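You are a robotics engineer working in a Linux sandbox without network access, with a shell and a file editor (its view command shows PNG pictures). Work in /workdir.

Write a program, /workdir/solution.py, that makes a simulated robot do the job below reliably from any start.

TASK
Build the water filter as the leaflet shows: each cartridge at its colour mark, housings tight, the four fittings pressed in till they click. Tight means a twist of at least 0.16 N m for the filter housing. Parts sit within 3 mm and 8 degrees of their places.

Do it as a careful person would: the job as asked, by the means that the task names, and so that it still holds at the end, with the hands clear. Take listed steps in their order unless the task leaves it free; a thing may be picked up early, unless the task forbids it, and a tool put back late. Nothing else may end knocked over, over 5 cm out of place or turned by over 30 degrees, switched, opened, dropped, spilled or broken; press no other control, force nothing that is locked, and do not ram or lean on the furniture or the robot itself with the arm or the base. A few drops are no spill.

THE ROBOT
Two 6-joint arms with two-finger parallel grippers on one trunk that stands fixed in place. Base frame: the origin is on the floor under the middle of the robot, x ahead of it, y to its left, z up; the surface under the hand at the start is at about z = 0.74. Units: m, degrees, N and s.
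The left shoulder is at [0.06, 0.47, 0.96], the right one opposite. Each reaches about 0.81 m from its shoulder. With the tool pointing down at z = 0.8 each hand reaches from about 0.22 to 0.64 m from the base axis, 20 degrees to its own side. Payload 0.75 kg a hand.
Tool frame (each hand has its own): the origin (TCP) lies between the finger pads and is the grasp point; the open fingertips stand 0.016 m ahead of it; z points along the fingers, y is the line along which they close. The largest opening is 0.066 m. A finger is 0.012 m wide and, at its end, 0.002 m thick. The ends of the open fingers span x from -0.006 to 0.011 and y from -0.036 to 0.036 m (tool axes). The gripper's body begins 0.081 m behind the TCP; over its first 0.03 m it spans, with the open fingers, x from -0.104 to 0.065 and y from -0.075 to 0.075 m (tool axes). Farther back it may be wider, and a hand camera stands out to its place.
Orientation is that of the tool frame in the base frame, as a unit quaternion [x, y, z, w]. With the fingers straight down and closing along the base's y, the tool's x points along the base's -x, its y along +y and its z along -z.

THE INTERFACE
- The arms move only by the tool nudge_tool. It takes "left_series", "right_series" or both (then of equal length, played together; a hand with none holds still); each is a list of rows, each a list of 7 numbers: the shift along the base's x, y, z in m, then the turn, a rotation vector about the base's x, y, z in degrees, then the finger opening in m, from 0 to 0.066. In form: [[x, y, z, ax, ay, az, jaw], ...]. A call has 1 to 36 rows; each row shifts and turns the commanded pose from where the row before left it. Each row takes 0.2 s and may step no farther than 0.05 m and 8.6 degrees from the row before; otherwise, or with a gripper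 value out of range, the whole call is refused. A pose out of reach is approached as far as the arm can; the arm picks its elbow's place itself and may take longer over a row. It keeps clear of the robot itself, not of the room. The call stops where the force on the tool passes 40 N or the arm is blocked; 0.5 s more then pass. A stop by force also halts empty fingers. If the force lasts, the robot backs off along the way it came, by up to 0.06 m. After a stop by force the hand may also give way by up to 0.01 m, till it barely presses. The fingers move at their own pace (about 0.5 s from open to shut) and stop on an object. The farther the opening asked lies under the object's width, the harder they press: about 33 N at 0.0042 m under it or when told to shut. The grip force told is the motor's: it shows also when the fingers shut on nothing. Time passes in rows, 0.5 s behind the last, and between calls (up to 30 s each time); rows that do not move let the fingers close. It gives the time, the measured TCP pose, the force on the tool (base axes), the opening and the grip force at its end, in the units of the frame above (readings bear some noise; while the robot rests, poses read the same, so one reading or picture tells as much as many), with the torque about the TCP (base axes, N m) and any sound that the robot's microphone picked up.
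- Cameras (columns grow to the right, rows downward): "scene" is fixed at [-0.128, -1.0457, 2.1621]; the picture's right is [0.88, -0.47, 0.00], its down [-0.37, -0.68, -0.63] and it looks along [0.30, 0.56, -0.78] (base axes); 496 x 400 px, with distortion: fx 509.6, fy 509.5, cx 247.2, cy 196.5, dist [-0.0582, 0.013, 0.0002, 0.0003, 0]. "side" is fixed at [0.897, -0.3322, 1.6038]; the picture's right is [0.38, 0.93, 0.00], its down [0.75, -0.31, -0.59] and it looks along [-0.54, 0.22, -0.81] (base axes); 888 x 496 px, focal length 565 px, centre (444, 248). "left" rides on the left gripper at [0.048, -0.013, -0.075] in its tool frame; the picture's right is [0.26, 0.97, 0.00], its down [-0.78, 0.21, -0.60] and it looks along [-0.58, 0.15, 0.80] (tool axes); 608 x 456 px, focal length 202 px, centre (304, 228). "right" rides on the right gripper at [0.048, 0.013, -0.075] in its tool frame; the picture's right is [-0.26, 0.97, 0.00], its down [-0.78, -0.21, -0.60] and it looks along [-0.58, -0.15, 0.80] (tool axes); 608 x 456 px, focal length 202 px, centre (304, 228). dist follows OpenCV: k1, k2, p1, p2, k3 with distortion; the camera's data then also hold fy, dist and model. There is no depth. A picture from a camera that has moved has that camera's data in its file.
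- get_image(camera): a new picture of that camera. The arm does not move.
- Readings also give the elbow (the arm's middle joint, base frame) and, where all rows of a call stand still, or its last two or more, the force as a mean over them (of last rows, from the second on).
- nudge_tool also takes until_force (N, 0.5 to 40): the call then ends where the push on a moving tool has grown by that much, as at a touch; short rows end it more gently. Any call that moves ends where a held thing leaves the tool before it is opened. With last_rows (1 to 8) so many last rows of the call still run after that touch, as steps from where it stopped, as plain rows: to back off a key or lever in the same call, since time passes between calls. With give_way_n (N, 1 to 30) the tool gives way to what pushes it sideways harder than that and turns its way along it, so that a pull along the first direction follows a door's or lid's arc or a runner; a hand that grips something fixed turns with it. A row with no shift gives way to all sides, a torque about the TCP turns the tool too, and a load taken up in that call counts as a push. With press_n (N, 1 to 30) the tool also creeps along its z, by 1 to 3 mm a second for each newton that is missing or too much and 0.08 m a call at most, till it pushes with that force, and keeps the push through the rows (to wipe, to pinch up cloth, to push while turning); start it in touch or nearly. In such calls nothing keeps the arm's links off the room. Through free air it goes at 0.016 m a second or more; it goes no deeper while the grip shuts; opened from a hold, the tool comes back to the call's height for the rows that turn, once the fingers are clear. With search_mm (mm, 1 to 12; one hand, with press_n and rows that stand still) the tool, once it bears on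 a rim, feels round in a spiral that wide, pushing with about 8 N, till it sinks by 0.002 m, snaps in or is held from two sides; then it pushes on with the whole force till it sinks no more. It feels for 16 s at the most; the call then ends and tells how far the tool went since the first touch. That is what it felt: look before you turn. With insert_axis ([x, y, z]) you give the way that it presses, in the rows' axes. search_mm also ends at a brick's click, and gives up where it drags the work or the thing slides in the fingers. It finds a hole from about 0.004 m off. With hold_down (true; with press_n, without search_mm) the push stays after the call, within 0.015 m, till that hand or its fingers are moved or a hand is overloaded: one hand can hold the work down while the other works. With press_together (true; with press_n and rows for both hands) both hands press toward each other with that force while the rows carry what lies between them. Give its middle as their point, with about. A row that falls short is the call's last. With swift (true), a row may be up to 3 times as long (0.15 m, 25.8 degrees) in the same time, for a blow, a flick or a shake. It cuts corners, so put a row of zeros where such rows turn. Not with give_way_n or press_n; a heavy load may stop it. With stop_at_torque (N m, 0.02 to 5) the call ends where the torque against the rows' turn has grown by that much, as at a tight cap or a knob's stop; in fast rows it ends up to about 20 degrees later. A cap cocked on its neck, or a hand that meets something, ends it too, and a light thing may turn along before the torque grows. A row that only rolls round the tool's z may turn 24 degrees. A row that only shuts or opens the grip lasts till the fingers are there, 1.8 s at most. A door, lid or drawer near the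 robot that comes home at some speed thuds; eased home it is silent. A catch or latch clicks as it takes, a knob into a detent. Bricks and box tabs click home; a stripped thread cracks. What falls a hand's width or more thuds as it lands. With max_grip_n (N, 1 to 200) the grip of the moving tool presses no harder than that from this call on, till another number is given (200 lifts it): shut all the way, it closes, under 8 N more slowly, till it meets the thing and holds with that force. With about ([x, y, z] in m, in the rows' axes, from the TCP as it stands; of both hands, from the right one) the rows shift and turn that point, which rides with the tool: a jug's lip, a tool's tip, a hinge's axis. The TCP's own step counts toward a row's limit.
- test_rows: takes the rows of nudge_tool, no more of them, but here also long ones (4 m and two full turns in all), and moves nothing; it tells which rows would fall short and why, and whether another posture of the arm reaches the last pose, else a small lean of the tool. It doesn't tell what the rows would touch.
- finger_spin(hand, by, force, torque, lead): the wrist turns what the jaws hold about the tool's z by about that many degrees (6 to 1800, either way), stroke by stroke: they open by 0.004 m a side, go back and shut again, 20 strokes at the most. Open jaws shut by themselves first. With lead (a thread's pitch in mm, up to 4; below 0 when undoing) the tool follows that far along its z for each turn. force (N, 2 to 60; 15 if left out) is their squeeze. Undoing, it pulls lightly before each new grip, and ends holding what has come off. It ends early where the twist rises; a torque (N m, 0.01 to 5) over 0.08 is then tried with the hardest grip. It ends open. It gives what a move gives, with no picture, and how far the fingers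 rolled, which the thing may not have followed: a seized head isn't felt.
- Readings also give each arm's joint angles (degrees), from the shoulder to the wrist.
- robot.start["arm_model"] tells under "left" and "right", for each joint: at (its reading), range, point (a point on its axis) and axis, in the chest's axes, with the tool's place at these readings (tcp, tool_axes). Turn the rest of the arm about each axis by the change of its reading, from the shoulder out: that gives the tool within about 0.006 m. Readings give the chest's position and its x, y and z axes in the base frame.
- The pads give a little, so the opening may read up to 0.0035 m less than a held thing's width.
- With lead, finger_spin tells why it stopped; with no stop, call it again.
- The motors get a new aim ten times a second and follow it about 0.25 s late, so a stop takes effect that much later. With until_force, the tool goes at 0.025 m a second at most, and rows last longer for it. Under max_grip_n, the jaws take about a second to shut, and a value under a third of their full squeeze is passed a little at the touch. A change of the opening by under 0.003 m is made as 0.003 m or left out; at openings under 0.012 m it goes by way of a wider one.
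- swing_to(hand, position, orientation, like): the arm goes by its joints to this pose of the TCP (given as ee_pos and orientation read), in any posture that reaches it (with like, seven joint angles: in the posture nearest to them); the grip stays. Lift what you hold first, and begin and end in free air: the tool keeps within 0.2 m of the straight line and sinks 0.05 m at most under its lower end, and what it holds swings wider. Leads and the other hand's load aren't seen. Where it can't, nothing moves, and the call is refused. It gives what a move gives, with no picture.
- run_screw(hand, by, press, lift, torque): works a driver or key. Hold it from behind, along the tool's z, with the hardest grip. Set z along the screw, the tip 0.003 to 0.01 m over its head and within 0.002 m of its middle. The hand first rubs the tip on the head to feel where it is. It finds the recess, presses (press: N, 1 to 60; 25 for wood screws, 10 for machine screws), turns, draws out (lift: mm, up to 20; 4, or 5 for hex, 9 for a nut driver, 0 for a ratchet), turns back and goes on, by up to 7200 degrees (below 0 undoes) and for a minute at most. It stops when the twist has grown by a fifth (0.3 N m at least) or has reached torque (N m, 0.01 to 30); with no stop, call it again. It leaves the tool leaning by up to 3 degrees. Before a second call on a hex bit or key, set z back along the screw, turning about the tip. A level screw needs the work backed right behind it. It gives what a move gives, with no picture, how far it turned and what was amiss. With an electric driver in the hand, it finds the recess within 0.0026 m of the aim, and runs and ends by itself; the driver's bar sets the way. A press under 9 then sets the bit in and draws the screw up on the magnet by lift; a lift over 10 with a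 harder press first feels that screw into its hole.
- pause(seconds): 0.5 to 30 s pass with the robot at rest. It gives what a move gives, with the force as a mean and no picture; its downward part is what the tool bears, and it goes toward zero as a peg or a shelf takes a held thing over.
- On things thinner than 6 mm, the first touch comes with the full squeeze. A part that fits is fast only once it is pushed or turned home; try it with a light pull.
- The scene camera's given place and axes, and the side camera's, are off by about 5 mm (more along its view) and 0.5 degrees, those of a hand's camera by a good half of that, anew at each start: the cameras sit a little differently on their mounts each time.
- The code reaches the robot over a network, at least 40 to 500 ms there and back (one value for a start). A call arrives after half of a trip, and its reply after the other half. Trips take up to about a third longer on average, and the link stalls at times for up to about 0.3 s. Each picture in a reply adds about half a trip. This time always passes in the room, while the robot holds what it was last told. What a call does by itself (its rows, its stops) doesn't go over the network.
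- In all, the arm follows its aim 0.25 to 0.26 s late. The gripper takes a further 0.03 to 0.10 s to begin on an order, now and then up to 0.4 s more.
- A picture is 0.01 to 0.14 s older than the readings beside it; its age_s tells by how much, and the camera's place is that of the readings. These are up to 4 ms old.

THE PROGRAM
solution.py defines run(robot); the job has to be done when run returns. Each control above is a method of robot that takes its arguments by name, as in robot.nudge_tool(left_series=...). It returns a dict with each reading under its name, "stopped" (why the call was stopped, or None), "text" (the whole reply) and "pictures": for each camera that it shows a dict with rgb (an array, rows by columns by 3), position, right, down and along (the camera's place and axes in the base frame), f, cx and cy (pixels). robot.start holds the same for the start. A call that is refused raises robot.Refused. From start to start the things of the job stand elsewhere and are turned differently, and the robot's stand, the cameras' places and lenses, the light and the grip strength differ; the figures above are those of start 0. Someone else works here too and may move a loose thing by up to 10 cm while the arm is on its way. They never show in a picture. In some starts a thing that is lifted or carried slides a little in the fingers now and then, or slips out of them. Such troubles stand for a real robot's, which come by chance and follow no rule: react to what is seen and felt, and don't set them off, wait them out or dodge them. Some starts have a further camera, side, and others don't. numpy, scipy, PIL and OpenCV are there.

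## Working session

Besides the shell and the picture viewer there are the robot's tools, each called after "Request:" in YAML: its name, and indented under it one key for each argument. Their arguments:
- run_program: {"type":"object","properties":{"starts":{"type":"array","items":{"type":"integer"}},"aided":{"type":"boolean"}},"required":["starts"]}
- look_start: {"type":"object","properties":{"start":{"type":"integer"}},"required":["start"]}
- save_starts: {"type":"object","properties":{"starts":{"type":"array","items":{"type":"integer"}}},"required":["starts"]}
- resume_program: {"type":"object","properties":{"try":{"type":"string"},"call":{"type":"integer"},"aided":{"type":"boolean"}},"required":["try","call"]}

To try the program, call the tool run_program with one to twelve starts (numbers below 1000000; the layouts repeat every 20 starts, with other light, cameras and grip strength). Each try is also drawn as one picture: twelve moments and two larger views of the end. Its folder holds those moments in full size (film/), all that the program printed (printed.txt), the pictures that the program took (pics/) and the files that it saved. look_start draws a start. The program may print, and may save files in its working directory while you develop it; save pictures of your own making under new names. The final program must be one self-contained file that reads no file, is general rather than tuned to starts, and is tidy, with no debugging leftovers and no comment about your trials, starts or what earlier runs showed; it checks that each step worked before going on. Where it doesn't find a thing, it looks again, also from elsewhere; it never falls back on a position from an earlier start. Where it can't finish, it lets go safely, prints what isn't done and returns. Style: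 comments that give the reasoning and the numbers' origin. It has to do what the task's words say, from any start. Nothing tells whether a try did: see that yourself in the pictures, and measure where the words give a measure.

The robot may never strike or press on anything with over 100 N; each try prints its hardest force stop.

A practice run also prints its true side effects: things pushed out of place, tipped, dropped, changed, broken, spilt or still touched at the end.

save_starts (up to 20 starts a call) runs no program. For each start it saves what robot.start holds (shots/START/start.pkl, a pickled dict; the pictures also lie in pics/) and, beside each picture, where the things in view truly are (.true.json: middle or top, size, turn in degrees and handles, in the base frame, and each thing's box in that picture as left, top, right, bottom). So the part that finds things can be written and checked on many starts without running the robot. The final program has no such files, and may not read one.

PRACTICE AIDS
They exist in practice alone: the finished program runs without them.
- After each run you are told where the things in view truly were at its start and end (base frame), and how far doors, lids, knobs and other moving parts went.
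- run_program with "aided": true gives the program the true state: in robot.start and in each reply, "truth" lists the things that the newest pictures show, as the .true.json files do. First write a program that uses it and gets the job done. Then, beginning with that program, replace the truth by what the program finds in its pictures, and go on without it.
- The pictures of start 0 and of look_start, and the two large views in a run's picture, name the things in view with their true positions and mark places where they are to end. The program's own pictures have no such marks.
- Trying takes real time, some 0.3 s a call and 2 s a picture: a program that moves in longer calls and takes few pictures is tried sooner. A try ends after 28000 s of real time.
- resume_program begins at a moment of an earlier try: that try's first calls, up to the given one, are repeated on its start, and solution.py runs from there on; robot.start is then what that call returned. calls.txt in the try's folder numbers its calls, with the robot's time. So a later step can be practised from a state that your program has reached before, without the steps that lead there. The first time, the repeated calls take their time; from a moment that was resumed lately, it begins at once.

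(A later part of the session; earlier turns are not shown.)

```bash
cd /workdir && cat src/e_arm.py src/f_plan.py
```

```text
# ------------------------------------------------------------------ the arms
SIDES = {'left': 1, 'right': -1}
# The hand cameras in their tool frames, as the readings have them.
MOUNTS = {'left': axes((0.2569, 0.9664, -0.0005), (-0.7753, 0.2058, -0.597), (-0.5769, 0.1538, 0.8022), (48.5, -13.0, -74.0)),
          'right': axes((-0.256, 0.9667, -0.0005), (-0.7754, -0.2055, -0.5971), (-0.5773, -0.1525, 0.8022), (48.1, 12.8, -74.6))}
# What may be wrong in the readings, as standard deviations: six joint zeros, the camera's place and turn on
# its mount, the shoulder's place (with the first guess of the board's) and its tilt.
ERRORS = np.r_[np.array([2, 1, 1, 3, 2.5, 3]) * DEG, [4] * 3, [0.3 * DEG] * 3, 12, 12, 5, [0.6 * DEG] * 2]
# What that model leaves unexplained in one picture's camera pose.
JITTER = np.diag(np.r_[[0.35] * 3, [0.07 * DEG] * 3] ** 2)
# From readings at rest: each joint hangs behind its aim by so much per mm of gravity's lever, and friction holds
# it back by its play whichever way it moves. On top of that every move ends with a random scatter.
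DROOP = np.array([0, 2.26, 2.0, 2.35, 1.8, -1.1]) * DEG / 1000
PLAY = np.array([0.27, 0.7, 0.44, 0.12, 0.1, 0.28]) * DEG
SCATTER = np.diag(np.r_[[0.6] * 3, [0.14 * DEG] * 3] ** 2)
# Torque per lag of each joint, from the force readings when pressing on the board (N m per degree).
STIFFNESS = np.array([0.75, 4.6, 4.0, 0.18, 1.15, 0.18]) / DEG
# Edges of a finger's outline in the tool frame, y counted from its inner face: two ends and the outward direction.
FINGER_EDGES = np.array([[(7.4, 0.06, 16.31), (1.0, -0.12, 15.91), (0, -0.3, 1)],
                         [(-2.6, 0.29, 12.75), (-15.48, 3.82, -23.72), (-1, -1, 0)],
                         [(9.06, 3.79, 12.51), (14.97, 16.24, -16.5), (1, 0.3, 0.3)]])


class Arm:
    """One arm: its calibration against the board, and motion that allows for the joints' friction."""

    def __init__(self, robot, name, world):
        self.robot, self.name, self.world, self.stand = robot, name, world, world.stand
        point = np.array(robot.start['arm_model'][name]['point'][1])
        self.shoulder = shift(np.round(1000 * (point + robot.start['chest position'])))
        self.errors, self.spread = np.zeros(len(ERRORS)), np.diag(ERRORS ** 2)
        self.sights, self.finger_sights = [], []
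        self.take(robot.start)
        self.lead = np.r_[np.zeros(6), PLAY]                            # learnt offsets and plays
        self.lead_spread = np.diag(np.r_[[0.03 * DEG] * 6, 0.2 * PLAY] ** 2)
        self.jaw, self.part = OPEN, None
        self.reset_aim()

    # -- where things truly are
    def base(self, errors=None):
        errors = self.errors if errors is None else errors
        return self.stand @ self.shoulder @ shift(errors[12:15]) @ turn(np.r_[errors[15:17], 0])

    def tool(self, q=None):
        return self.base() @ forward((self.q if q is None else q) + self.errors[:6])

    def mount(self, errors=None):
        return moved(MOUNTS[self.name], (self.errors if errors is None else errors)[6:12])

    def camera(self, q, errors):
        return self.base(errors) @ forward(q + errors[:6]) @ self.mount(errors)

    def joints(self, tool):
        return wrap(inverse(invert(self.base()) @ tool) - self.errors[:6])

    def clearance(self, tools, jaw, without, limit):
        """The room round hand and forearm. A fingertip may come nearer to the ground than to other things."""
        centres, radii = hand_balls(tools, jaw, SIDES[self.name])
        elbow, wrist, _ = links(np.nan_to_num(inverse(invert(self.base()) @ tools)))
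        forearm = place(wrist)[:, None] + np.array([0.2, 0.4, 0.6])[:, None] * place(elbow - wrist)[:, None]
        centres, radii = np.concatenate([centres, carry(self.base(), forearm)], 1), np.r_[radii, 45, 45, 45]
        low = self.world.ground(centres[:, radii < 3]) - radii[radii < 3]
        return np.where(low.min(1) > 0.7, self.world.distance(centres, radii, without, limit, ground=3).min(1), low.min(1))

    def camera_slope(self, q):
        pose = self.camera(q, self.errors)
        nudges = np.diag(ERRORS * 1e-3)
        return pose, np.array([difference(self.camera(q, self.errors + d), pose) / d.sum() for d in nudges]).T

    def look(self):
        """A picture whose camera is placed by the fixed edges in it; it also refines the calibration."""
        picture = self.robot.get_image(camera=self.name)['pictures'][self.name]
        q = inverse(invert(self.shoulder) @ camera_pose(picture) @ invert(MOUNTS[self.name]))
        pose, slope = self.camera_slope(q)
        view = View(picture, pose)
        centres, radii = hand_balls(pose @ invert(self.mount()), self.width)
        view.fingers = centres[:2 * len(FINGER)], radii[:2 * len(FINGER)]
        spread = slope @ self.spread @ slope.T + JITTER
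        world, slip = self.world, self.world.slip
        doubt = view.focal[0] * np.sqrt(np.trace(spread[3:, 3:])
                                        + (np.trace(spread[:3, :3]) + np.trace(world.slip_spread)) / 200 ** 2)    # pixels
        stages = [(40, (5, 3, 2), 6000), (12, (3, 2, 1.5), 500), (5, (1.5, 1), 0)]
        information, view.share = register(view, world, spread, stages[0 if doubt > 6 else 1 if doubt > 2 else 2:])
        if view.share > 0.3:
            firm = np.linalg.inv(world.slip_spread)
            own = np.linalg.inv(information + block_diag(1e-9 * np.eye(6), firm))[:6, :6]
            world.slip_spread = np.linalg.inv(information + block_diag(np.linalg.inv(spread), firm))[6:, 6:]
            self.sights.append((q, view.pose, np.linalg.inv(own + JITTER), slope))
            self.calibrate()
        else:
            view.move(pose)
            world.slide(slip)
        view.tool = view.pose @ invert(self.mount())
        return view

    def sight_fingers(self, view):
        """Finds the camera's place on its mount from the outline of the empty fingers."""
        share = np.linspace(0, 1, 9)[:, None]
        points, along, outward = (np.vstack(column) for column in zip(*[
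            ((a + (b - a) * share + self.width / 2 * Y) * flip, (b - a + 0 * share) * flip, (out + 0 * share) * flip)
            for a, b, out in FINGER_EDGES for flip in ((1, 1, 1), (1, -1, 1))]))
        kept, view.pose = view.pose, self.mount()
        spread = self.spread[6:12, 6:12] + JITTER
        for span, widths, tries in ((30, (4, 2), 3000), (6, (2, 1), 0), (4, (1,), 0)):
            pixels, normal, gain = view.across(points, along, outward)
            steps, colours = profiles(view.image, pixels, normal, span)
            grey = np.sqrt(colours.mean(2))
            dark = np.roll(grey, 5, axis=1) < 0.55
            found, weight = peaks(steps, dark * 2 * gaussian_filter1d(grey, 1.5, axis=1, order=1) / 0.03)
            jacobian = -np.c_[gain, np.cross(points - view.eye, gain)]
            _, x, information, matched = align(found, weight, jacobian, difference(self.mount(), view.pose),
                                               spread, widths, tries)
            view.pose = moved(view.pose, x)
        if matched.mean() > 0.5:
            self.finger_sights.append((difference(view.pose, MOUNTS[self.name]), information / 2))
            self.calibrate()
        view.pose = kept
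        return matched.mean()

    def calibrate(self):
        """Fits the errors to all sights; one that disagrees with the rest loses its weight."""
        self.sights = self.sights[:12] + self.sights[12:][-40:]
        q, poses, weights, slopes = (np.array(column) for column in zip(*self.sights))
        for step in range(4):
            information, pull = np.diag(ERRORS ** -2.0), -self.errors / ERRORS ** 2
            for mount, weight in self.finger_sights:
                information[6:12, 6:12] += weight
                pull[6:12] += weight @ (mount - self.errors[6:12])
            miss = difference(poses, self.camera(q, self.errors))
            trust = 1 / (1 + min(step, 1) * np.einsum('ni,nij,nj->n', miss, weights, miss) / 25)
            weighted = np.swapaxes(slopes, 1, 2) @ weights * trust[:, None, None]
            self.spread = np.linalg.inv(information + (weighted @ slopes).sum(0))
            self.errors = self.errors + self.spread @ (pull + np.einsum('nij,nj->i', weighted, miss))

    # -- motion
    def take(self, reply):
        """Keeps this arm's readings."""
        pose = shift(1000 * np.array(reply[self.name + '_ee_pos']))
        pose[:3, :3] = Rotation.from_quat(reply[self.name + '_orientation']).as_matrix()
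        self.q = inverse(invert(self.shoulder) @ pose)
        self.width = 1000 * reply[self.name + '_grip_width']
        self.force = spin(self.stand, np.array(reply.get(self.name + '_mean force', reply[self.name + '_contact_force'])))
        self.reply = reply

    @staticmethod
    def lead_terms(q, way):
        """The droop, and what the plays are multiplied by. The shoulder's friction grows with its load."""
        elbow, wrist, tool = (pose[..., :3, :] for pose in links(q))
        hand = place(tool) - place(wrist)
        levers = np.stack([np.cross(axis, lever)[..., 2] for axis, lever in (
            (Z, hand), (elbow[..., 1], place(wrist)), (elbow[..., 1], place(wrist) - place(elbow)),
            (elbow[..., 2], hand), (wrist[..., 1], hand), (tool[..., 2], 100 * tool[..., 0]))], -1)
        return DROOP * levers, way * np.where(np.arange(6) == 1, 0.15 + np.abs(levers) / 590, 1)

    def aim_for(self, q, way):
        droop, friction = self.lead_terms(q, way)
        return q + droop + self.lead[:6] + friction * self.lead[6:]

    def reset_aim(self):
        """Rows only add to the robot's commanded pose; this makes it known without moving the arm."""
        self.aim = forward(self.aim_for(self.q, 0))
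        pose = self.shoulder @ self.aim
        self.take(self.robot.swing_to(hand=self.name, position=(place(pose) / 1000).tolist(),
                                      orientation=Rotation.from_matrix(pose[:3, :3]).as_quat().tolist(),
                                      like=self.reply[self.name + '_joint angles']))

    def send(self, aims, **options):
        """Commands these joint aims, one a row. Gives why the robot stopped, or None."""
        rows, units = [], np.repeat([1000, DEG], 3)
        for pose in forward(np.array(aims)):
            step = difference(pose, self.aim)
            for goal in between(self.aim, pose, int(max(norm(step[:3]) / 49, norm(step[3:]) / (8.5 * DEG))) + 1):
                row = (difference(goal, self.aim) / units).round(4)     # as the robot will round it
                rows.append([*row.tolist(), round(self.jaw / 1000, 4)])
                self.aim = moved(self.aim, row * units)
        for k in range(0, len(rows), 36):
            self.take(self.robot.nudge_tool(**{self.name + '_series': rows[k:k + 36]}, **options))
            stopped = self.reply['stopped'] or next((key for key in self.reply if 'out of reach' in key), None)
            if stopped:
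                self.reset_aim()
                return stopped
        return None

    def follow(self, path, pace=1.0, rest=3, free=True, bend=0, **options):
        """Runs through joint positions at so much of the top speed. Each aim leads its joint by the friction."""
        path = np.vstack([self.q, path])
        poses = forward(path)
        steps = difference(poses[1:], poses[:-1])
        cost = np.max([norm(steps[:, :3]) / 42, norm(steps[:, 3:]) / (7.5 * DEG),
                       np.abs(np.diff(path, axis=0)).max(1) / (10 * DEG)], axis=0) / pace + 1e-6
        clock = np.r_[0, np.cumsum(cost)]
        # The waist overshoots after a sudden stop, so the speed falls off over the last rows.
        for count in range(1, 999):
            speed = np.minimum(np.minimum((np.arange(count) + 1) / 2, 1), 0.07 * 2.0 ** np.minimum(np.arange(count)[::-1], 9) / pace)
            if speed.sum() >= clock[-1]:
                break
        marks = np.r_[0, np.cumsum(speed)] / speed.sum() * clock[-1]
        path = np.stack([np.interp(marks, clock, joint) for joint in path.T], -1)
        ways, reach, turned = [np.zeros(6)], path[0], path[0]
        for q in path[1:]:
            going = np.abs(q - reach) > 0.03 * DEG
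            ways.append(np.where(going, np.sign(q - reach), ways[-1]))
            turned = np.where(ways[-1] == ways[-2], turned, reach)
            reach = np.where(going, q, reach)
        ways[0] = ways[1]                                              # the first row only takes up the play
        aims = self.aim_for(path, np.array(ways)) + bend
        stopped = self.send([*aims] + [aims[-1]] * rest, **options)
        if free and rest >= 2 and not stopped:
            self.learn_lead(ways[-1], np.abs(reach - turned) > 0.8 * DEG)
        return stopped

    def learn_lead(self, way, went):
        """A Kalman step for the joints that have moved clearly one way."""
        scatter = np.linalg.inv(jacobian(self.q))[went]
        terms = np.c_[np.eye(6), np.diag(self.lead_terms(self.q, way)[1])][went]
        surprise = wrap(inverse(self.aim) - self.aim_for(self.q, way))[went]
        self.lead_spread[:6, :6] += (0.008 * DEG) ** 2 * np.eye(6)
        doubt = np.linalg.inv(terms @ self.lead_spread @ terms.T + scatter @ SCATTER @ scatter.T
                              + (0.04 * DEG) ** 2 * np.eye(went.sum()))
        if surprise @ doubt @ surprise < 40:                            # else the hand has touched something
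            gain = self.lead_spread @ terms.T @ doubt
            self.lead = self.lead + gain @ surprise
            self.lead_spread = self.lead_spread - gain @ terms @ self.lead_spread

    def line(self, tool, pace=0.3, **options):
        """Moves the tool straight to a pose."""
        step = difference(tool, self.tool())
        count = int(max(norm(step[:3]) / 5, norm(step[3:]) / (3 * DEG))) + 1
        return self.follow(self.joints(between(self.tool(), tool, count)), pace, **options)

    def settle(self, tool, within):
        """Moves again while the scatter leaves a miss."""
        for _ in range(6):
            if norm(place(tool) - place(self.tool())) > within:
                self.line(tool, rest=2)

    def relax(self):
        """Takes away what the aims push with."""
        self.send([self.aim_for(self.q, 0)] * 2)

    def bend(self, force, point, twist=(0, 0, 0)):
        """How far the aims must lead the joints for the hand to push with this force (N) at this point."""
        moment = np.cross(point - place(self.tool()), force) / 1000 + twist
        wrench = spin(invert(self.base()), np.array([force / 1000, moment])).ravel()
        return wrench @ jacobian(self.q) / STIFFNESS

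    def grip(self, jaw, **options):
        self.jaw = float(np.clip(jaw, 0, OPEN))
        return self.send([inverse(self.aim)], **options)
# ------------------------------------------------------------------ planning
class Trouble(Exception):
    """A step did not work."""


class Spot:
    """A pose for a part. It goes there straight down from lift above; the last depth of that is a fit."""

    def __init__(self, pose, lift=25.0, depth=0.0, cost=0.0):
        self.pose, self.lift, self.depth, self.cost = pose, lift, depth, cost


def hand_cost(world, arm, tools, jaw, back, lift, without):
    """What speaks against tool poses that are also backed off along the fingers and lifted; inf if one cannot be."""
    shape = tools.shape[:-2]
    tools, jaw, back = tools.reshape(-1, 4, 4), np.broadcast_to(jaw, shape).ravel(), np.broadcast_to(back, shape).ravel()
    cost = np.full(len(tools), np.inf)
    left = np.nonzero(tools[:, 2, 2] < 0.1)[0]
    if len(left):
        left = left[slack(arm.joints(tools[left])) > 0]
    if len(left):
        retreat = shift(-back[left, None] * Z)
        q = arm.joints(np.stack([tools[left], tools[left] @ retreat, shift(lift * Z) @ tools[left]]))
        room, swing = slack(q).min(0), np.nan_to_num(np.abs(q - q[0])).max((0, 2))
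        cost[left] = np.where((room > 0) & (swing < 45 * DEG), (6 / (np.maximum(room, 0) / DEG + 4)) ** 2 + swing ** 2, np.inf)
        cost[left] += 0.5 * (1 + tools[left, 2, 2]) + 0.05 * q[0, :, 5] ** 2
    for share in (0, 0.3, 0.65, 1):
        left = np.nonzero(np.isfinite(cost))[0]
        if len(left):
            gap = arm.clearance(tools[left] @ shift(-share * back[left, None] * Z), jaw[left], without, 10)
            cost[left] += np.where(gap > 1, (1 if share == 0 else 0.3) * (5 / (np.maximum(gap, 1) + 1)) ** 2, np.inf)
    return cost.reshape(shape)


def grasp_costs(world, arm, part, spot):
    kind = part.kind
    tools = spot.pose @ kind.grasps
    return kind.cost[:, None] / 2 + hand_cost(world, arm, tools, kind.jaw[:, None], kind.back[:, None], spot.lift, [part])


def resting(world, shape, poses):
    """These poses, lowered till the shape touches the floor."""
    points = carry(poses, shape.feet)
    return shift((world.floor(points) - points[..., 2]).max(-1)[..., None] * Z) @ poses


def stopovers(world, part, rng):
    """Endless free places on the board where a part can be left, to be taken anew."""
    kind = part.kind
    rests = [rest for rest in kind.rests if rest[1] is not None]
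    for _ in range(20000):
        yaw = turn(Z, rng.uniform(0, 2 * np.pi))
        if kind.holders and (not rests or rng.random() < 0.3):
            x, y, top = kind.holders[rng.integers(len(kind.holders))]
            spot = Spot(shift((x, y, 0)) @ yaw, top + 12, top, 2)
            points = carry(spot.pose, kind.shape.skin)
            points = points[points[:, 2] > top + 10]
        else:
            attitude, cost = rests[rng.integers(len(rests))]
            at = rng.uniform(np.array(BOARD[0]) + 40, np.array(BOARD[1]) - 40)
            pose = resting(world, kind.shape, shift((*at, 0)) @ yaw @ attitude @ rng.choice(TURNS[:24 if kind.round else 1])
                           @ shift(-kind.shape.middle))
            spot, points = Spot(pose, cost=cost), carry(pose, kind.shape.skin)
            if world.block(points, np.inf).min() < 15 or slab(points, BOARD, 0, np.inf).max() > -15:
                continue
        if world.distance(points, without=[part], ground=50).min() > 8:
            yield spot


def route(world, arms, part, start, goal, known=()):
    """The cheapest chain of transfers to the goal, as a list of (arm, grasp row, spot).

    Stopovers are drawn till a chain is good enough; what counts as good grows with their number.
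    """
    def table(spot):
        return np.concatenate([grasp_costs(world, arm, part, spot).min(1) for arm in arms])

    spots, draws = [start, goal], chain(known, stopovers(world, part, world.rng))
    tables = [table(start), table(goal)]
    if not np.isfinite(tables).any(1).all():
        raise Trouble(f'no room to grasp the {part.kind.name}')
    hops = np.full((2, 2), (tables[0] + tables[1]).min())
    while True:
        total, before = dijkstra(hops + [3 + spot.cost for spot in spots], indices=0, return_predecessors=True)
        if total[1] - goal.cost < 11 + 0.35 * len(spots):
            break
        spot = next(draws, None)
        if spot is None or len(spots) > 250:
            raise Trouble(f'no way to carry the {part.kind.name} to its place')
        spots.append(spot)
        tables.append(table(spot))
        hops = np.pad(hops, (0, 1))
        hops[-1] = hops[:, -1] = (np.array(tables) + tables[-1]).min(1)
    steps, at = [], 1
    while at:
        arm, row = divmod(np.argmin(tables[before[at]] + tables[at]), len(part.kind.grasps))
        steps.insert(0, (arms[arm], row, spots[at]))
        at = before[at]
    world.last = total[1], len(spots)
    return steps


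def way(world, arm, goal, part=None):
    """Joint positions that take the hand, with the part it holds, to the goal: up as far as needed, over, down."""
    raises = np.array([(0, -up, fold, 0, 0, 0) for up, fold in
                       ((0, 0), (5, 0), (10, 0), (10, 8), (17, 2), (20, 14), (27, 4), (36, 22), (45, 10))]) * DEG
    best = None
    for first, last in sorted(product(raises, raises), key=lambda pair: -pair[0][1] - pair[1][1]):
        corners = [arm.q, np.clip(arm.q + first, LOW, HIGH), np.clip(goal + last, LOW, HIGH), goal]
        path = np.vstack([arm.q] + [np.linspace(a, b, int(np.abs(b - a) @ LEVERS / 22) + 2)[1:]
                                    for a, b in zip(corners, corners[1:])])
        tools = arm.tool(path)
        gap = arm.clearance(tools, arm.width if part else arm.jaw, [part], 22)
        if part:
            points = carry(tools @ invert(arm.tool()) @ part.pose, part.shape.skin[::3])
            gap = np.minimum(gap, world.distance(points, without=[part], limit=22).min(1))
        # Fast moves stray by some millimetres and cut corners, so the room asked for grows away from the ends.
        gone = np.r_[0, np.cumsum(np.abs(np.diff(path, axis=0)) @ LEVERS)]
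        wanted = np.minimum(np.minimum(gap[0] + 0.15 * gone, gap[-1] + 0.15 * (gone[-1] - gone)) - 2, 20)
        lack = (wanted - gap).max()
        if best is None or lack < best[0]:
            best = lack, gap.min() - min(gap[0], gap[-1], 3), path[1:]
        if lack <= 0:
            break
    if best[1] < -1:
        raise Trouble('no free way for the arm')
    return best[2], 1.0 if best[0] <= 0 else 0.4
```

```bash
cd /workdir && cat src/g_sight.py src/i_job.py dev/devx.py dev/dettest.py dev/xs.py dev/truthworld.py dev/plantest.py
```

```text
# ------------------------------------------------------------- finding things
SIGHT = 520.0                                                          # a hand camera's useful range


def find_board(views):
    """The robot's base in the work frame, to about 15 mm, and the share of all green that the board explains."""
    def level(x, y, z):
        return np.stack(np.broadcast_arrays(np.arange(*x, 5.0)[:, None], np.arange(*y, 5.0), z), -1)

    table, patch, green = level((0, 1000), (-900, 900), 740 - TABLE), level((-140, 350), (-500, 500), 0), 0
    for view in views:
        r, g, b = np.moveaxis(sample(cv2.GaussianBlur(view.image, (0, 0), 1), view.project(table)), -1, 0)
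        green = green + np.float32(view.shows(table) & (g > 1.06 * r + 0.01) & (g > 1.1 * b + 0.01))
    fits = []
    for yaw in range(-20, 21):
        local = spin(turn(Z, -yaw * DEG), patch)
        bare = np.float32((slab(local, BOARD, 0, 1) < 0) & (slab(local, MANIFOLD, 24.5, 1) > 0))
        score = cv2.matchTemplate(green, cv2.GaussianBlur(bare, (0, 0), 2), cv2.TM_CCORR)
        origin = table[np.unravel_index(score.argmax(), score.shape)] - patch[0, 0]
        fits.append((invert(shift(origin) @ turn(Z, yaw * DEG)), score.max() / max(green.sum(), 1) - 2e-4 * yaw ** 2))
    return max(fits, key=lambda fit: fit[1])


def find_leaflet(world, views):
    """Places the leaflet, which stands close behind the work, by its white sheet's edges against the table."""
    width, height, _ = LEAFLET
    share = np.linspace(0.02, 0.98, 30)[:, None]
    edges = np.vstack([(share - 0.5) * width * Y, share * height / 2 * Z + width / 2 * Y, share * height / 2 * Z - width / 2 * Y])
    for span, widths in ((25, (8, 5, 3)), (10, (4, 2)), (4, (2, 1))):
        pose, rows = world.leaflet, []
        points, along, outward = carry(pose, edges), *(spin(pose, np.repeat(v, 30, 0)) for v in ([Y, Z, Z], [-Z, Y, -Y]))
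        for view in views:
            seen = view.sees(points)
            if seen.any():
                pixels, normal, gain = view.across(points[seen], along[seen], outward[seen])
                steps, tints = profiles(view.tints, pixels, normal, span)
                rows.append((*peaks(steps, gaussian_filter1d(tints[..., 0] - tints[..., 1], 1.5, axis=1, order=1) / 0.03),
                             np.c_[gain[:, :2], np.cross(points[seen] - place(pose), gain)[:, 2]]))
        x = align(*map(np.concatenate, zip(*rows)), np.zeros(3), np.diag([15, 15, 3 * DEG]) ** 2, widths, 500)[1]
        world.leaflet = moved(pose, (x[0], x[1], 0, 0, 0, x[2]))


def likeness(tints, colours):
    """How much tints look like colours, from 0 to 1."""
    miss = (tints - MEANS[colours]) / SPREADS[colours]
    return 1 / (1 + (dot(miss, miss) / 10) ** 2)


def balance(view, world, gain):
    """Gives the view its tints. The gain that it returns serves for a later view that shows too little board."""
    points = np.stack(np.broadcast_arrays(np.arange(-33, 245, 14.0)[:, None], np.arange(-410, 411, 14.0), 0), -1).reshape(-1, 3)
    points = points[(world.block(points, np.inf) > 3) & (norm(points - view.eye) < 500)]
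    image = cv2.GaussianBlur(view.image, (0, 0), 0.6)
    colours = sample(image, view.project(points)[None])[0][view.sees(points, world)]
    colours = colours[colours[:, 1] > 1.08 * colours[:, ::2].max(1)]
    if len(colours) > 20:
        gain = GREEN / np.median(colours, axis=0)
    logs = np.log(image * np.float32(gain) + 0.03)
    view.tints = np.dstack([logs[..., 0] - logs[..., 1], logs[..., 2] - logs[..., 1], logs.mean(2)])
    view.tints[image.min(2) > 0.88] = 0.02, -0.07, -0.05                # clipped: white, whatever the cast
    return gain


def backing(view, world, pixels):
    """The colour of the bare ground behind pixels."""
    ground = view.at_height(pixels, 0)
    deck = np.minimum(world.block(ground), world.block(view.at_height(pixels, DECK), np.inf)) < 0
    return np.select([deck, slab(ground, BOARD, 0, 1) < 0], [COLOURS.index('white'), COLOURS.index('board')], COLOURS.index('wood'))


def backdrop(view, world):
    """For every other pixel: where its ray meets the board's level, how unlike the bare ground it looks, its weight."""
    pixels = np.stack(np.meshgrid(*(np.arange(0, size, 2.0) for size in view.size)), -1)
    ground, sheet = view.at_height(pixels, 0), invert(world.leaflet)
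    eye, local = carry(sheet, view.eye), carry(sheet, ground)
    through = eye + (local - eye) * (eye[0] / np.minimum(eye[0] - local[..., :1], -1e-3))
    leaflet = (local[..., 0] > -9) & (np.abs(through[..., 1]) < LEAFLET[0] / 2 + 4)
    known = (ground[..., 0] > -62) & (norm(ground[..., :2]) < 700) & ~leaflet      # the table's front edge is at -70
    colours = backing(view, world, pixels)
    usual = likeness(view.tints[::2, ::2], colours)
    usual[(colours == COLOURS.index('wood')) & (view.image[::2, ::2, :2].min(2) > 0.96)] = 1       # glare
    usual[cv2.morphologyEx(np.uint8(colours), cv2.MORPH_GRADIENT, np.ones((3, 3))) > 0] = 1        # borders
    return np.float32(ground), np.float32((1 - usual) * known), np.float32(0.3 + 0.7 * known)


class Evidence:
    """What a view, at half its size, says for and against each colour of a part that is not among the known things."""

    def __init__(self, view, world, part):
        view.backdrop = view.backdrop or backdrop(view, world)
        self.view, (self.ground, unusual, weight) = view, view.backdrop
        covered = np.zeros(unusual.shape, np.uint8)
        for thing in world.riders + world.parts:
            if thing is not part and view.shows(thing.middle, -150):
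                for piece in thing.shape.solid:
                    corners = view.project(carry(thing.pose, piece.hull)).clip(-2000, 2000) / 2
                    cv2.fillConvexPoly(covered, cv2.convexHull(corners.round().astype(np.int32)), 1)
        centres, radii = view.fingers
        sizes = 0.6 * view.focal[0] * (radii + 2) / norm(centres - view.eye)
        for pixel, size in zip((view.project(centres) / 2).clip(-2000, 2000).astype(int).tolist(), sizes):
            cv2.circle(covered, pixel, int(size), 1, -1)
        self.bare = weight * (1 - cv2.dilate(covered, np.ones((2, 2), np.uint8)))
        self.colours = np.unique(part.shape.colours)
        like = np.dstack([likeness(view.tints[::2, ::2], colour) for colour in self.colours])
        self.pro, self.contra = like * (unusual * self.bare)[..., None], (1 - like) * self.bare[..., None]

    def weigh(self, shape, poses):
        """For each pose, the sum of the evidence and of its weight."""
        eyes = carry(invert(poses), self.view.eye) - shape.middle
        directions = (eyes @ DIRECTIONS.T).argmax(1)
        points, colours = (table[directions] for table in shape.probes)
        x, y = np.moveaxis((self.view.project(carry(poses, points)) / 2 + 0.5).clip(-1, 999).astype(int), -1, 0)
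        inside = (x >= 0) & (y >= 0) & (x < self.bare.shape[1]) & (y < self.bare.shape[0])
        at = y * inside, x * inside, np.searchsorted(self.colours, np.arange(len(COLOURS)))[colours]
        pro, contra, bare = self.pro[at] * inside, self.contra[at] * inside, self.bare[at[:2]] * inside
        weight = np.minimum(200 / norm(eyes), 1.3) ** 2 / SPOTS
        telling = TELLING[colours[:, :SPOTS]] / TELLING[colours[:, :SPOTS]].mean(1, keepdims=True)
        return weight * (dot(telling, (pro - contra)[:, :SPOTS]) - 1.8 * pro[:, SPOTS:].sum(1)), weight * dot(telling, bare[:, :SPOTS])


def colour_score(evidence, shape, poses):
    total, middles = np.zeros((2, len(poses))), carry(poses, shape.middle)
    for one in evidence:
        near = one.view.shows(middles, -30) & (norm(middles - one.view.eye) < SIGHT)
        total[:, near] += one.weigh(shape, poses[near])
    return total[0] / (total[1] + 0.25)


def guesses(world, evidence, kind, zone):
    """Likely resting poses in the zone: random ones that put a spot of the part on a pixel of its colour, then bred."""
    shape, rng, rests = kind.shape, world.rng, np.array([rest for rest, _ in kind.rests])

    def best(poses, count):
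        scores = colour_score(evidence, shape, poses) - 9 * ~zone(carry(poses, shape.middle))
        marks, kept = carry(poses, kind.marks), []
        while len(kept) < count and scores.max(initial=-1) > -0.3:
            kept.append(scores.argmax())
            twins = carry(poses[kept[-1]] @ kind.symmetry[::24], kind.marks)
            gaps = norm(marks[:, None] - twins).max(2).min(1)
            scores -= 9 * (gaps < 10) + 0.6 / count * (gaps < 3 * shape.radius)                # keeps them varied
        return poses[kept]

    poses = np.zeros((0, 4, 4))
    for one in evidence:
        for colour, pro in zip(one.colours, np.moveaxis(one.pro, 2, 0)):
            chance = np.float64(pro ** 2 * (pro > 0.3) * zone(one.ground, 100) * (norm(one.ground - one.view.eye) < SIGHT)).ravel()
            count = int(min(3 * chance.sum(), 6000 / len(evidence) ** 0.5 / len(one.colours)))
            if count:
                pixels = 2.0 * np.c_[np.unravel_index(rng.choice(len(chance), count, p=chance / chance.sum()), pro.shape)[::-1]]
                attitude = turn(Z, rng.uniform(0, 2 * np.pi, count)) @ rests[rng.integers(len(rests), size=count)]
                spots = spin(attitude, rng.choice(shape.skin[shape.colours == colour], (count, 1)))[:, 0]
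                heights = spots[:, 2] - (attitude[:, 2, :3] @ shape.feet.T).min(1)
                heights += world.floor(one.view.at_height(pixels, heights))
                poses = np.r_[poses, shift(one.view.at_height(pixels, heights) - spots) @ attitude]
    for count, size in ((60, 6), (30, 4), (16, 2.5), (12, 1.5)):
        poses = np.repeat(best(poses, count), 25, axis=0)
        if not len(poses):
            return poses
        steps = size * rng.standard_normal((len(poses), 3)) * (np.arange(len(poses)) % 25 > 0)[:, None]
        middles = carry(poses, shape.middle)
        poses = resting(world, shape, shift(middles + steps * [1, 1, 0]) @ turn(Z, steps[:, 2] * 2.5 * DEG) @ shift(-middles) @ poses)
    poses = best(poses, 8)
    scores = colour_score(evidence, shape, poses)
    return poses[scores > scores.max(initial=-1) - 0.25]


def doubt(frame, pose, shifts, turns):
    """The covariance of a pose that may have shifted along a frame's axes and turned (degrees) about them."""
    slope = block_diag(frame[:3, :3], frame[:3, :3])
    slope[:3, 3:] = np.cross(frame[:3, :3].T, place(pose) - place(frame)).T
    return slope @ np.diag(np.r_[shifts, np.array(turns) * DEG] ** 2) @ slope.T


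def fit(world, views, part, prior, spread, sizes, creases=False):
    """Moves a pose till the part's outline lies on edges that have its colour inside; sizes are how far (mm) to look.

    Gives the share of the outline that fits, the pose and its covariance.
    """
    pose, lenient = prior, [COLOURS.index('chrome'), COLOURS.index('clear')]
    for size in sizes:
        rows = []
        for view in views:
            points, along, outward, colours = part.shape.outline(carry(invert(pose), view.eye), creases)
            points = carry(pose, points)
            seen = view.sees(points, world, [part])
            if seen.sum() > 4:
                scale = view.focal[0] / norm(points[seen] - view.eye).mean()
                pixels, normal, gain = view.across(points[seen], spin(pose, along[seen]), spin(pose, outward[seen]))
                steps, values = profiles(view.image, pixels, normal, max(int(size * scale), 1) + 3)
                strength = norm(2 * gaussian_filter1d(np.sqrt(values), 1.5, axis=1, order=1)) / 0.04
                tints = profiles(view.tints, pixels, normal, steps[-1] + 2)[1]
                like = likeness(tints, colours[seen, None])
                gate = (0.15 + 0.85 * like[:, :-8]) * (1 - 0.4 * like[:, 8:])
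                # Chrome and clear walls have no colour to go by, only the plain ground outside them.
                plain = likeness(tints[:, 8:], backing(view, world, pixels)[:, None])
                gate = np.where(np.isin(colours[seen, None], lenient), 0.35 + 0.65 * plain, gate)
                gate[colours[seen] < 0] = 0.8
                found, weight = peaks(steps, strength, gate)
                unit_size = max(scale * size / 2.5, 1)
                rows.append((found / unit_size, weight, np.c_[gain, np.cross(points[seen] - place(pose), gain)] / unit_size))
        if not rows:
            return 0.0, prior, spread
        columns = [np.concatenate(column) for column in zip(*rows)]
        _, x, information, matched = align(*columns, difference(prior, pose), spread, (1.5, 1), 300 * (size > 4))
        pose = moved(pose, x)
    return matched.sum() / (len(matched) + 5), pose, np.linalg.inv(information / 3 + np.linalg.inv(spread))


def find(world, views, part, zone, hints=()):
    """Where a part rests, as (quality, pose, covariance). Quality adds up its outline's fit and its colours'."""
    shape, evidence, results = part.shape, [Evidence(view, world, part) for view in views], []
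    for guess in chain(guesses(world, evidence, part.kind, zone), hints):
        middle = carry(guess, shape.middle)
        near = sorted((view for view in views if view.sees(middle[None])[0]), key=lambda view: norm(view.eye - middle))[:5]
        # Mostly a part lies flat, which pins its height and tilt; it may also lean, as on the board's edge.
        for lean, handicap in ((0.2, 0), (6, 0.07)):
            spread = doubt(shift(middle), guess, (3, 3, lean / 2), (lean, lean, 8))
            _, pose, spread = fit(world, near, part, guess, spread, (6, 2.5, 1.2))
            share = fit(world, near, part, pose, spread / 99, (1.8,), creases=True)[0]
            overlap = -world.distance(carry(pose, shape.skin), without=[part], limit=0).min()
            quality = share + colour_score(evidence, shape, pose[None])[0] - handicap - 0.1 * max(overlap - 2.5, 0)
            results.append((quality, pose, spread))
            if share > 0.7 or quality < max(result[0] for result in results) - 0.4:
                break
    return sorted(results, key=lambda result: -result[0])
# ------------------------------------------------------------------- the job
PARK = np.array([0, -30, 115, 0, 80, 0]) * DEG
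# The left hand's poses for the first look round (the right hand's are mirrored): place, then in degrees the
# heading away from the arm's own, the lean from upright, and the roll. They vary so as to calibrate the arm.
SURVEY = [((20, 150, 230), 0, 5, 0), ((60, 90, 190), 20, 30, 0), ((40, 120, 210), -20, 15, 70), ((110, 60, 190), -25, 45, 0),
          ((210, 230, 220), 0, 25, -50), ((200, 360, 220), 10, 20, 20), ((30, 420, 200), 20, 10, -30), ((-10, 290, 200), 0, 10, 0)]


def hand_pose(arm, at, heading, lean, roll):
    towards = np.array(at) - place(arm.base())
    heading = np.arctan2(towards[1], towards[0]) + heading * DEG
    return shift(at) @ turn(Z, heading) @ turn(Y, np.pi - lean * DEG) @ turn(Z, roll * DEG)
"""Practice helpers."""
import re,sys,pickle,time,json,glob
sys.path.insert(0,'/workdir/dev')
import lib
from lib import *
np.set_printoptions(precision=2,suppress=True,linewidth=220)
class Rec:
    def __init__(s,robot,n=0):
        s._r=robot; s.start=robot.start; s.Refused=robot.Refused; s.f=open('rec.pkl','wb'); s.n=n; s.truth={}; s.t=0; s._d('start',{},robot.start)
    def _d(s,n,kw,r):
        r2=dict(r); r2['pictures']={k:{a:b for a,b in v.items() if a!='rgb'} for k,v in r.get('pictures',{}).items()}
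        s.t=r.get('time',s.t); s.last=r
        pickle.dump((n,kw,r2,s.n),s.f); s.f.flush()
    def __getattr__(s,n):
        if n.startswith('_'): raise AttributeError(n)
        def call(**kw):
            r=getattr(s._r,n)(**kw); s.n+=1; s._d(n,kw,r); return r
        return call
    def __reduce__(s): return (int,(s.n,))
LOG=None
def log(*a):
    global LOG
    if LOG is None: LOG=open('log.txt','w')
    print(*a,file=LOG,flush=True)
def things(r):
    t=r['truth']; return t['things'] if isinstance(t,dict) else t
def true_stand(r):
    S={tuple(o['centre']) for o in things(r) if o['name']=='housing seal'}; assert len(S)==3
    c=np.mean(list(S),0)*1000; return shift([-c[0],-c[1],-751])
def ori(az,tilt,roll=0,p=(0,0,0)):
    return shift(p)@turn(Z,az*DEG)@turn(Y,(180-tilt)*DEG)@turn(Z,roll*DEG)
def jmove(a,T,**kw):
    q=a.joints(T); assert np.isfinite(q).all(),'reach'
    return a.follow(np.linspace(a.q,q,30)[1:],**kw)
def heading(a,p): d=np.array(p)-place(a.base()); return np.arctan2(d[1],d[0])/DEG
def st(a,T=None):
    r=a.reply;h=a.name;s='#%d t%.0f %s '%(a.robot.n,r['time'],h[0])
    if T is not None: d=difference(a.tool(),T); s+='err %s %s '%(d[:3].round(1),(d[3:]/DEG).round(1))
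    else: s+='at %s '%place(a.tool()).round(1)
    s+='lag%s F%s Tz%.2f w%.1f g%.0f'%(((inverse(a.aim)-a.aim_for(a.q,0))/DEG).round(1),a.force.round(0),r[h+'_wrist_torque'][2],a.width,r[h+'_finger_force'])
    s=re.sub(r' +',' ',s).replace('[ ','[').replace(' ]',']').replace('. ',' ').replace('.]',']')
    known=('stops so far','time','stopped','text','truth','pictures','chest')
    ex={k:v for k,v in r.items() if not k.startswith(('left_','right_')+known) and 'joints allow' not in k}
    return s+(' STOP '+r['stopped'] if r['stopped'] else '')+(' '+str(ex) if ex else '')
def save(R,name,obj): pickle.dump((R.n,obj),open('ck_%s.pkl'%name,'wb')); log('CHECKPOINT',name,R.n)
def tr(R,stand,*names):
    return [(o['name'],carry(stand,np.array(o['centre'])*1000).round(1).tolist(),o['tilt'],o['yaw']) for o in things(R.last) if any(n in o['name'] for n in names)]
def park(a): a.follow(np.linspace(a.q,PARK,30)[1:])
def truths(R,stand): return [dict(o,p=carry(stand,np.array(o['centre'])*1000)) for o in things(R.last)] if 'truth' in R.last else []
def keep(R,v,name,stand):
    pickle.dump((name,v.pose,v.tool,(v.image*255+.5).astype(np.uint8),truths(R,stand),v.fingers),open('v_%03d_%s.pkl'%(R.n,name),'wb'))
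def loadview(f):
    name,pose,tool,rgb,T,*more=pickle.load(open(f,'rb')); v=View(dict(rgb=rgb,f=202.5,cx=304,cy=228),pose); v.tool=tool; v.things=T; v.name=name; v.rgb=rgb
    c,r=hand_balls(tool,66); v.fingers=more[0] if more else (c[:2*len(FINGER)],r[:2*len(FINGER)])
    return v
def boot(robot):
    R=Rec(robot); stand,share=find_board([View(p,camera_pose(p)) for c,p in robot.start['pictures'].items() if c in ('scene','side')])
    W=World(stand); A={h:Arm(R,h,W) for h in SIDES}; ts=true_stand(robot.start); V=[]
    for h,a in A.items(): v=a.look(); f=a.sight_fingers(v); log(h,'share %.2f fing %.2f'%(v.share,f)); park(a)
    for h,a in A.items():
        s=SIDES[h]
        for p,az,tilt,roll in SURVEY:
            for back in range(0,200,20):
                T=shift(-back*unit((np.array(p)*[1,s,1]-place(a.base()))*[1,1,0]))@hand_pose(a,np.array(p)*[1,s,1],az*s,tilt,roll*s)
                if slack(a.joints(T))>0: break
            else: log('skip',p); continue
            jmove(a,T); v=a.look(); f=a.sight_fingers(v); log(st(a,T),back,'share %.2f fing %.2f'%(v.share,f)); keep(R,v,'survey'+h[0],ts); V.append(v)
        park(a)
    return R,ts,W,A,V
def resume(robot,f):
    n,(W,A,*more)=pickle.load(open('/workdir/runs/'+f,'rb')); R=Rec(robot,n)
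    for a in A.values():
        a.robot=R
        if a.aim.shape==(6,):
            a.lead=np.r_[np.zeros(6), PLAY]; a.lead_spread=np.diag(np.r_[[0.03 * DEG] * 6, 0.2 * PLAY] ** 2); a.part=None; a.reset_aim()
    return (R,W,A,*more)
def recs(run):
    f=open('/workdir/runs/%s/rec.pkl'%run,'rb');o=[]
    while True:
        try:o.append(pickle.load(f))
        except EOFError: return o
def readq(r,h):
    P=shift(1000*np.array(r[h+'_ee_pos']));P[:3,:3]=Rotation.from_quat(r[h+'_orientation']).as_matrix()
    return inverse(invert(shift([60,470*SIDES[h],960]))@P)
from label import *
RUNS=['013_start%d'%k for k in range(10)]+['026_start%d'%k for k in range(10,20)]
def prep(run):
    W=getworld(run); V,_=load(run); P=W.parts; W.parts=[]; g=np.ones(3)
    for v in V: g=balance(v,W,g)
    find_leaflet(W,V)
    return W,V,P
def zone(p,margin=0): return (p[...,0]>-80-margin)&(p[...,0]<400+margin)&(abs(p[...,1])<560+margin)
def gap(k,a,b): return norm(carry(a@k.symmetry[::24],k.marks)-carry(b,k.marks)).max(1).min()
ORDER=((CARTRIDGES[2],1),(PLUG,3),(HOUSING,3),(CARTRIDGES[1],1),(SEAL,3),(CARTRIDGES[0],1),(WHEEL,1),(ELBOW,1),(METER,1),(SPOUT,1))
if __name__=='__main__':
  for run in [RUNS[int(k)] for k in sys.argv[1:]]:
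    W,V,P=prep(run); out=[]; t=time.time()
    for k,n in ORDER:
        out.append(k.name[:3])
        for i in range(n):
            part=Part(k,np.eye(4)); F=find(W,V,part,zone,shift((*SPOUT_HOLDER[:2],0))@turn(Z,np.arange(18)*20*DEG)@turn(Y,3.5*DEG) if k is SPOUT else ()); T=[p for p in P if p.kind is k]
            if not F: out.append('NONE'); continue
            q,part.pose,_=F[0]; g=min(gap(k,part.pose,p.pose) for p in T); W.parts.append(part)
            wrong=max([f[0] for f in F if min(gap(k,f[1],p.pose) for p in T)>6],default=0)
            out.append('%.2f%s%s'%(q,'(%.2f)'%wrong if wrong>q-.25 else '','!%.0f'%g if g>2 else ''))
    print(run[9:],'%.0fs'%(time.time()-t),' '.join(out),flush=True); pickle.dump([(p.kind.name,p.pose) for p in W.parts],open('/workdir/runs/%s/det.pkl'%run,'wb'))
"""Rough skills for experiments."""
from label import *
from truthworld import goals
class Ex:
    def __init__(s,robot,run,ck='cal'):
        if ck=='cal':
            s.R,W0,s.A,s.ts=resume(robot,run+'/ck_cal.pkl'); s.W=getworld(run); s.W.stand=W0.stand
            for a in s.A.values(): a.world=s.W; a.held=None
        else:
            s.R,s.W,s.A,s.ts=resume(robot,run+'/ck_%s.pkl'%ck)
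            for p in s.W.parts: p.kind=ALL[p.kind.name]; p.shape=p.kind.shape
    def save(s,name): save(s.R,name,(s.W,s.A,s.ts))
    def part(s,kind,near=(0,0)): return min((p for p in s.W.parts if p.kind is kind and not p.fitted),key=lambda p:norm(p.middle[:2]-np.array(near)[:2]))
    def tell(s,part):
        c=[o for o in truths(s.R,s.ts) if kind_of(o) is part.kind]
        if not c: return 'unseen'
        o=min(c,key=lambda o:norm(o['p']-part.middle)); extra={k:v for k,v in o.items() if k not in ('name','centre','size','yaw','tilt','foot_top_z','box','p')}
        return 'T%s t%s y%s%s'%(str(o['p']).replace('.','').replace('  ',' '),o['tilt'],round(o['yaw']),extra or '')
    def say(s,tag,a,part=None,T=None):
        if part is not None and a.held is not None: part.pose=a.tool()@a.held
        t=st(a,T); t=t if s.verbose else re.sub(r'lag\[.*?\] ','',t)
        log(tag,t,*((s.tell(part),'tip',place(part.pose).round(1)) if part else ()))
    verbose=False
    def travel(s,a,T,part=None):
        path,pace=way(s.W,a,a.joints(T),part); stop=a.follow(path,pace); assert not stop,stop
        if part: part.pose=a.tool()@a.held
    def park(s,a): s.travel(a,a.tool(PARK))
    def pic(s,a,name='x'): v=a.look(); keep(s.R,v,name,s.ts); return v
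    def pick(s,a,part,goal,rows=None,force=200):
        k=part.kind; c=grasp_costs(s.W,a,part,Spot(part.pose)); tot=c.min(1)+grasp_costs(s.W,a,part,goal).min(1)+(0 if rows is None else np.where(rows,0,np.inf))
        row=tot.argmin(); assert np.isfinite(tot[row]); g=k.grasps[row,c[row].argmin()]; a.row=row
        log('pick',k.name,'cost %.1f'%tot[row],'grasp at',place(g),'lean %.0f'%(np.arccos(-g[2,2])/DEG),'cam','below' if g[2,0]<0 else 'above')
        a.jaw=k.jaw[row]; s.travel(a,part.pose@g@shift(-k.back[row]*Z)); v=s.pic(a,'pre')
        flat=abs(part.pose[2,2])>.999
        m,pose=plainfit(s.W,part,[v],doubt(shift(part.middle),part.pose,[.7,.7,.05],[.05,.05,.05 if flat else 1]),[(4,(2,1))]*2); log(' refit %.2f'%m,difference(pose,part.pose)[:3]); part.pose=pose
        T=part.pose@g; a.line(T); a.settle(T,1.2); a.grip(0,max_grip_n=force); s.say(' shut',a,part,T)
        held=invert(a.tool())@part.pose; a.held=shift(-carry(held,place(g))[1]*Y)@held
        a.line(shift(30*Z)@a.tool()); s.say(' up',a,part)
    def above(s,a,part,goal,height,off=(0,0)):
        k=part.kind; tools=goal.pose@k.symmetry@invert(a.held); c=hand_cost(s.W,a,tools,k.jaw[a.row],k.back[a.row],goal.lift,[part]); assert np.isfinite(c.min())
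        T=tools[c.argmin()]; s.travel(a,shift(goal.lift*Z)@T,part); s.pic(a,'above'); G=shift((*off,height))@T; a.line(G); s.say(' above',a,part,G); a.T=T; return T
    def go(s,a,part,G,force=0,tag='',pace=.15,rest=3):
        stop=a.line(G,pace,rest=rest,free=False,bend=a.bend(-force*Z,place(a.tool()@a.held) if a.held is not None else place(a.tool())))
        s.say(' go%s f%.0f'%(tag,force),a,part,G); return stop
    def release(s,a,part,jaw=None):
        a.relax(); a.grip(jaw or part.kind.jaw[a.row]); part.pose=a.tool()@a.held; a.held=None
        s.say(' open',a,part); a.line(a.tool()@shift(-part.kind.back[a.row]*Z)); s.say(' back',a,part)
    def builtin(s,a,part,rows=3,**kw):
        a.take(s.R.nudge_tool(**{a.name+'_series':[[0]*6+[a.jaw/1000]]*rows},**kw)); s.say(' builtin',a,part); a.reset_aim(); s.say(' reset',a,part)
    def inhand(s,a,part,v,shifts=(1,.4,1),turns=(6,4,1)):
        part.pose=v.tool@a.held; frame=v.tool@shift((3,0,13 if part.kind is SEAL else 5)); old=part.pose
        m,pose=plainfit(s.W,part,[v],doubt(frame,part.pose,shifts,turns),[(20,(6,4,2)),(8,(3,2)),(4,(2,1))]); a.held=invert(v.tool)@pose; part.pose=pose
        log(' inhand %.2f'%m,'middle',part.middle.round(1),'tilt %.1f'%(np.arccos(pose[2,2])/DEG),'moved',(part.middle-carry(old,part.shape.middle)).round(1),s.tell(part))
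    def seal(s,a,part,neck,lean=6,reach=3,pull=1.5):
        pinch=carry(invert(a.held),np.array([3,0,14.])); far=-unit(pinch*[1,1,0]); hinge=np.cross(Z,far)
        top=shift(neck+NECK_TOP*Z)@TURNS
        tools=top@invert(a.held); c=hand_cost(s.W,a,shift(2*Z)@tools,12,35,12,[part]); top=top[c.argmin()]
        def at(out,z,tilt): return top@shift(out*far+z*Z)@about(-26*far,hinge,tilt*DEG)@invert(a.held)
        s.travel(a,at(reach,14,lean),part); s.inhand(a,part,s.pic(a,'hover'),(.5,.3,.5),(2,2,1))
        s.go(a,part,at(reach,1.5,lean),tag='hook'); s.go(a,part,at(-pull,1,lean),tag='pull'); s.pic(a,'pulled'); s.go(a,part,at(-pull/2,-3,0),tag='down'); s.pic(a,'down')
        s.release(a,part); s.pic(a,'after'); s.say('end',a,part); part.pose=shift(neck+DECK*Z); part.fitted=True
"""A world from the practice truth (yaw and tilt only, so lying parts need the convention found here)."""
from devx import *
KINDS={'seal':SEAL,'white':CARTRIDGES[0],'carbon':CARTRIDGES[1],'orange':CARTRIDGES[2],'plug':PLUG,'filter housing':HOUSING,'elbow':ELBOW,'meter':METER,'handwheel':WHEEL,'spout':SPOUT}
def kind_of(o): return next((k for n,k in KINDS.items() if n in o['name']),None)
def goals():
    G=[(SEAL,Spot(shift(n+(NECK_TOP-1)*Z),12,1)) for n in NECKS]+[(k,Spot(shift(n+36*Z),32,22)) for k,n in zip(CARTRIDGES,NECKS)]
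    G+=[(PLUG,Spot(shift(n+108*Z),22,12)) for n in NECKS]+[(HOUSING,Spot(shift(n+39*Z),100,14)) for n in NECKS]
    G+=[(ELBOW,Spot(shift((*SOCKETS['elbow'],31.6))@TURNS[12],26,16)),(METER,Spot(shift((*SOCKETS['meter'],31.6)),26,16)),
        (WHEEL,Spot(shift((*SOCKETS['wheel'],40)),23,13)),(SPOUT,Spot(shift((*SOCKETS['spout'],31))@TURNS[18],26,16))]
    return G
from label import *
from truthworld import goals
def test(run):
    W=getworld(run); n,(W0,A,ts)=pickle.load(open(f'/workdir/runs/{run}/ck_cal.pkl','rb'))
    arms=list(A.values())
    for a in arms: a.world=W
    G=goals(); out=[]; t0=time.time()
    order=[0,1,2,4,3,5,6,7,8,10,9,11,12,13,14,15]
    free={k:sorted([p for p in W.parts if p.kind is k],key=lambda p:-p.middle[1]) for k in ALL.values()}
    assign=[free[k].pop(0) for k,_ in G]
    for i in order:
        k,goal=G[i]; part=assign[i]
        try:
            steps=route(W,arms,part,Spot(part.pose,28 if k is SPOUT else 25),goal)
            d=''.join(a.name[0].upper()+('h' if s.depth and s is not goal else '' if s is goal else '%d'%round(np.arccos(np.clip(s.pose[2,2],-1,1))/DEG)) for a,r,s in steps)
            out.append('%s:%s %.0f%s'%(k.name[:3],d,W.last[0],'/%d'%W.last[1] if W.last[1]>2 else ''))
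        except Trouble as e: out.append('%s:FAIL(%s)'%(k.name[:3],str(e)[:8]))
        part.pose=goal.pose
    print(run[4:],'%.0fs'%(time.time()-t0),' '.join(out),flush=True)
for run in sys.argv[1:]: test(run)
```

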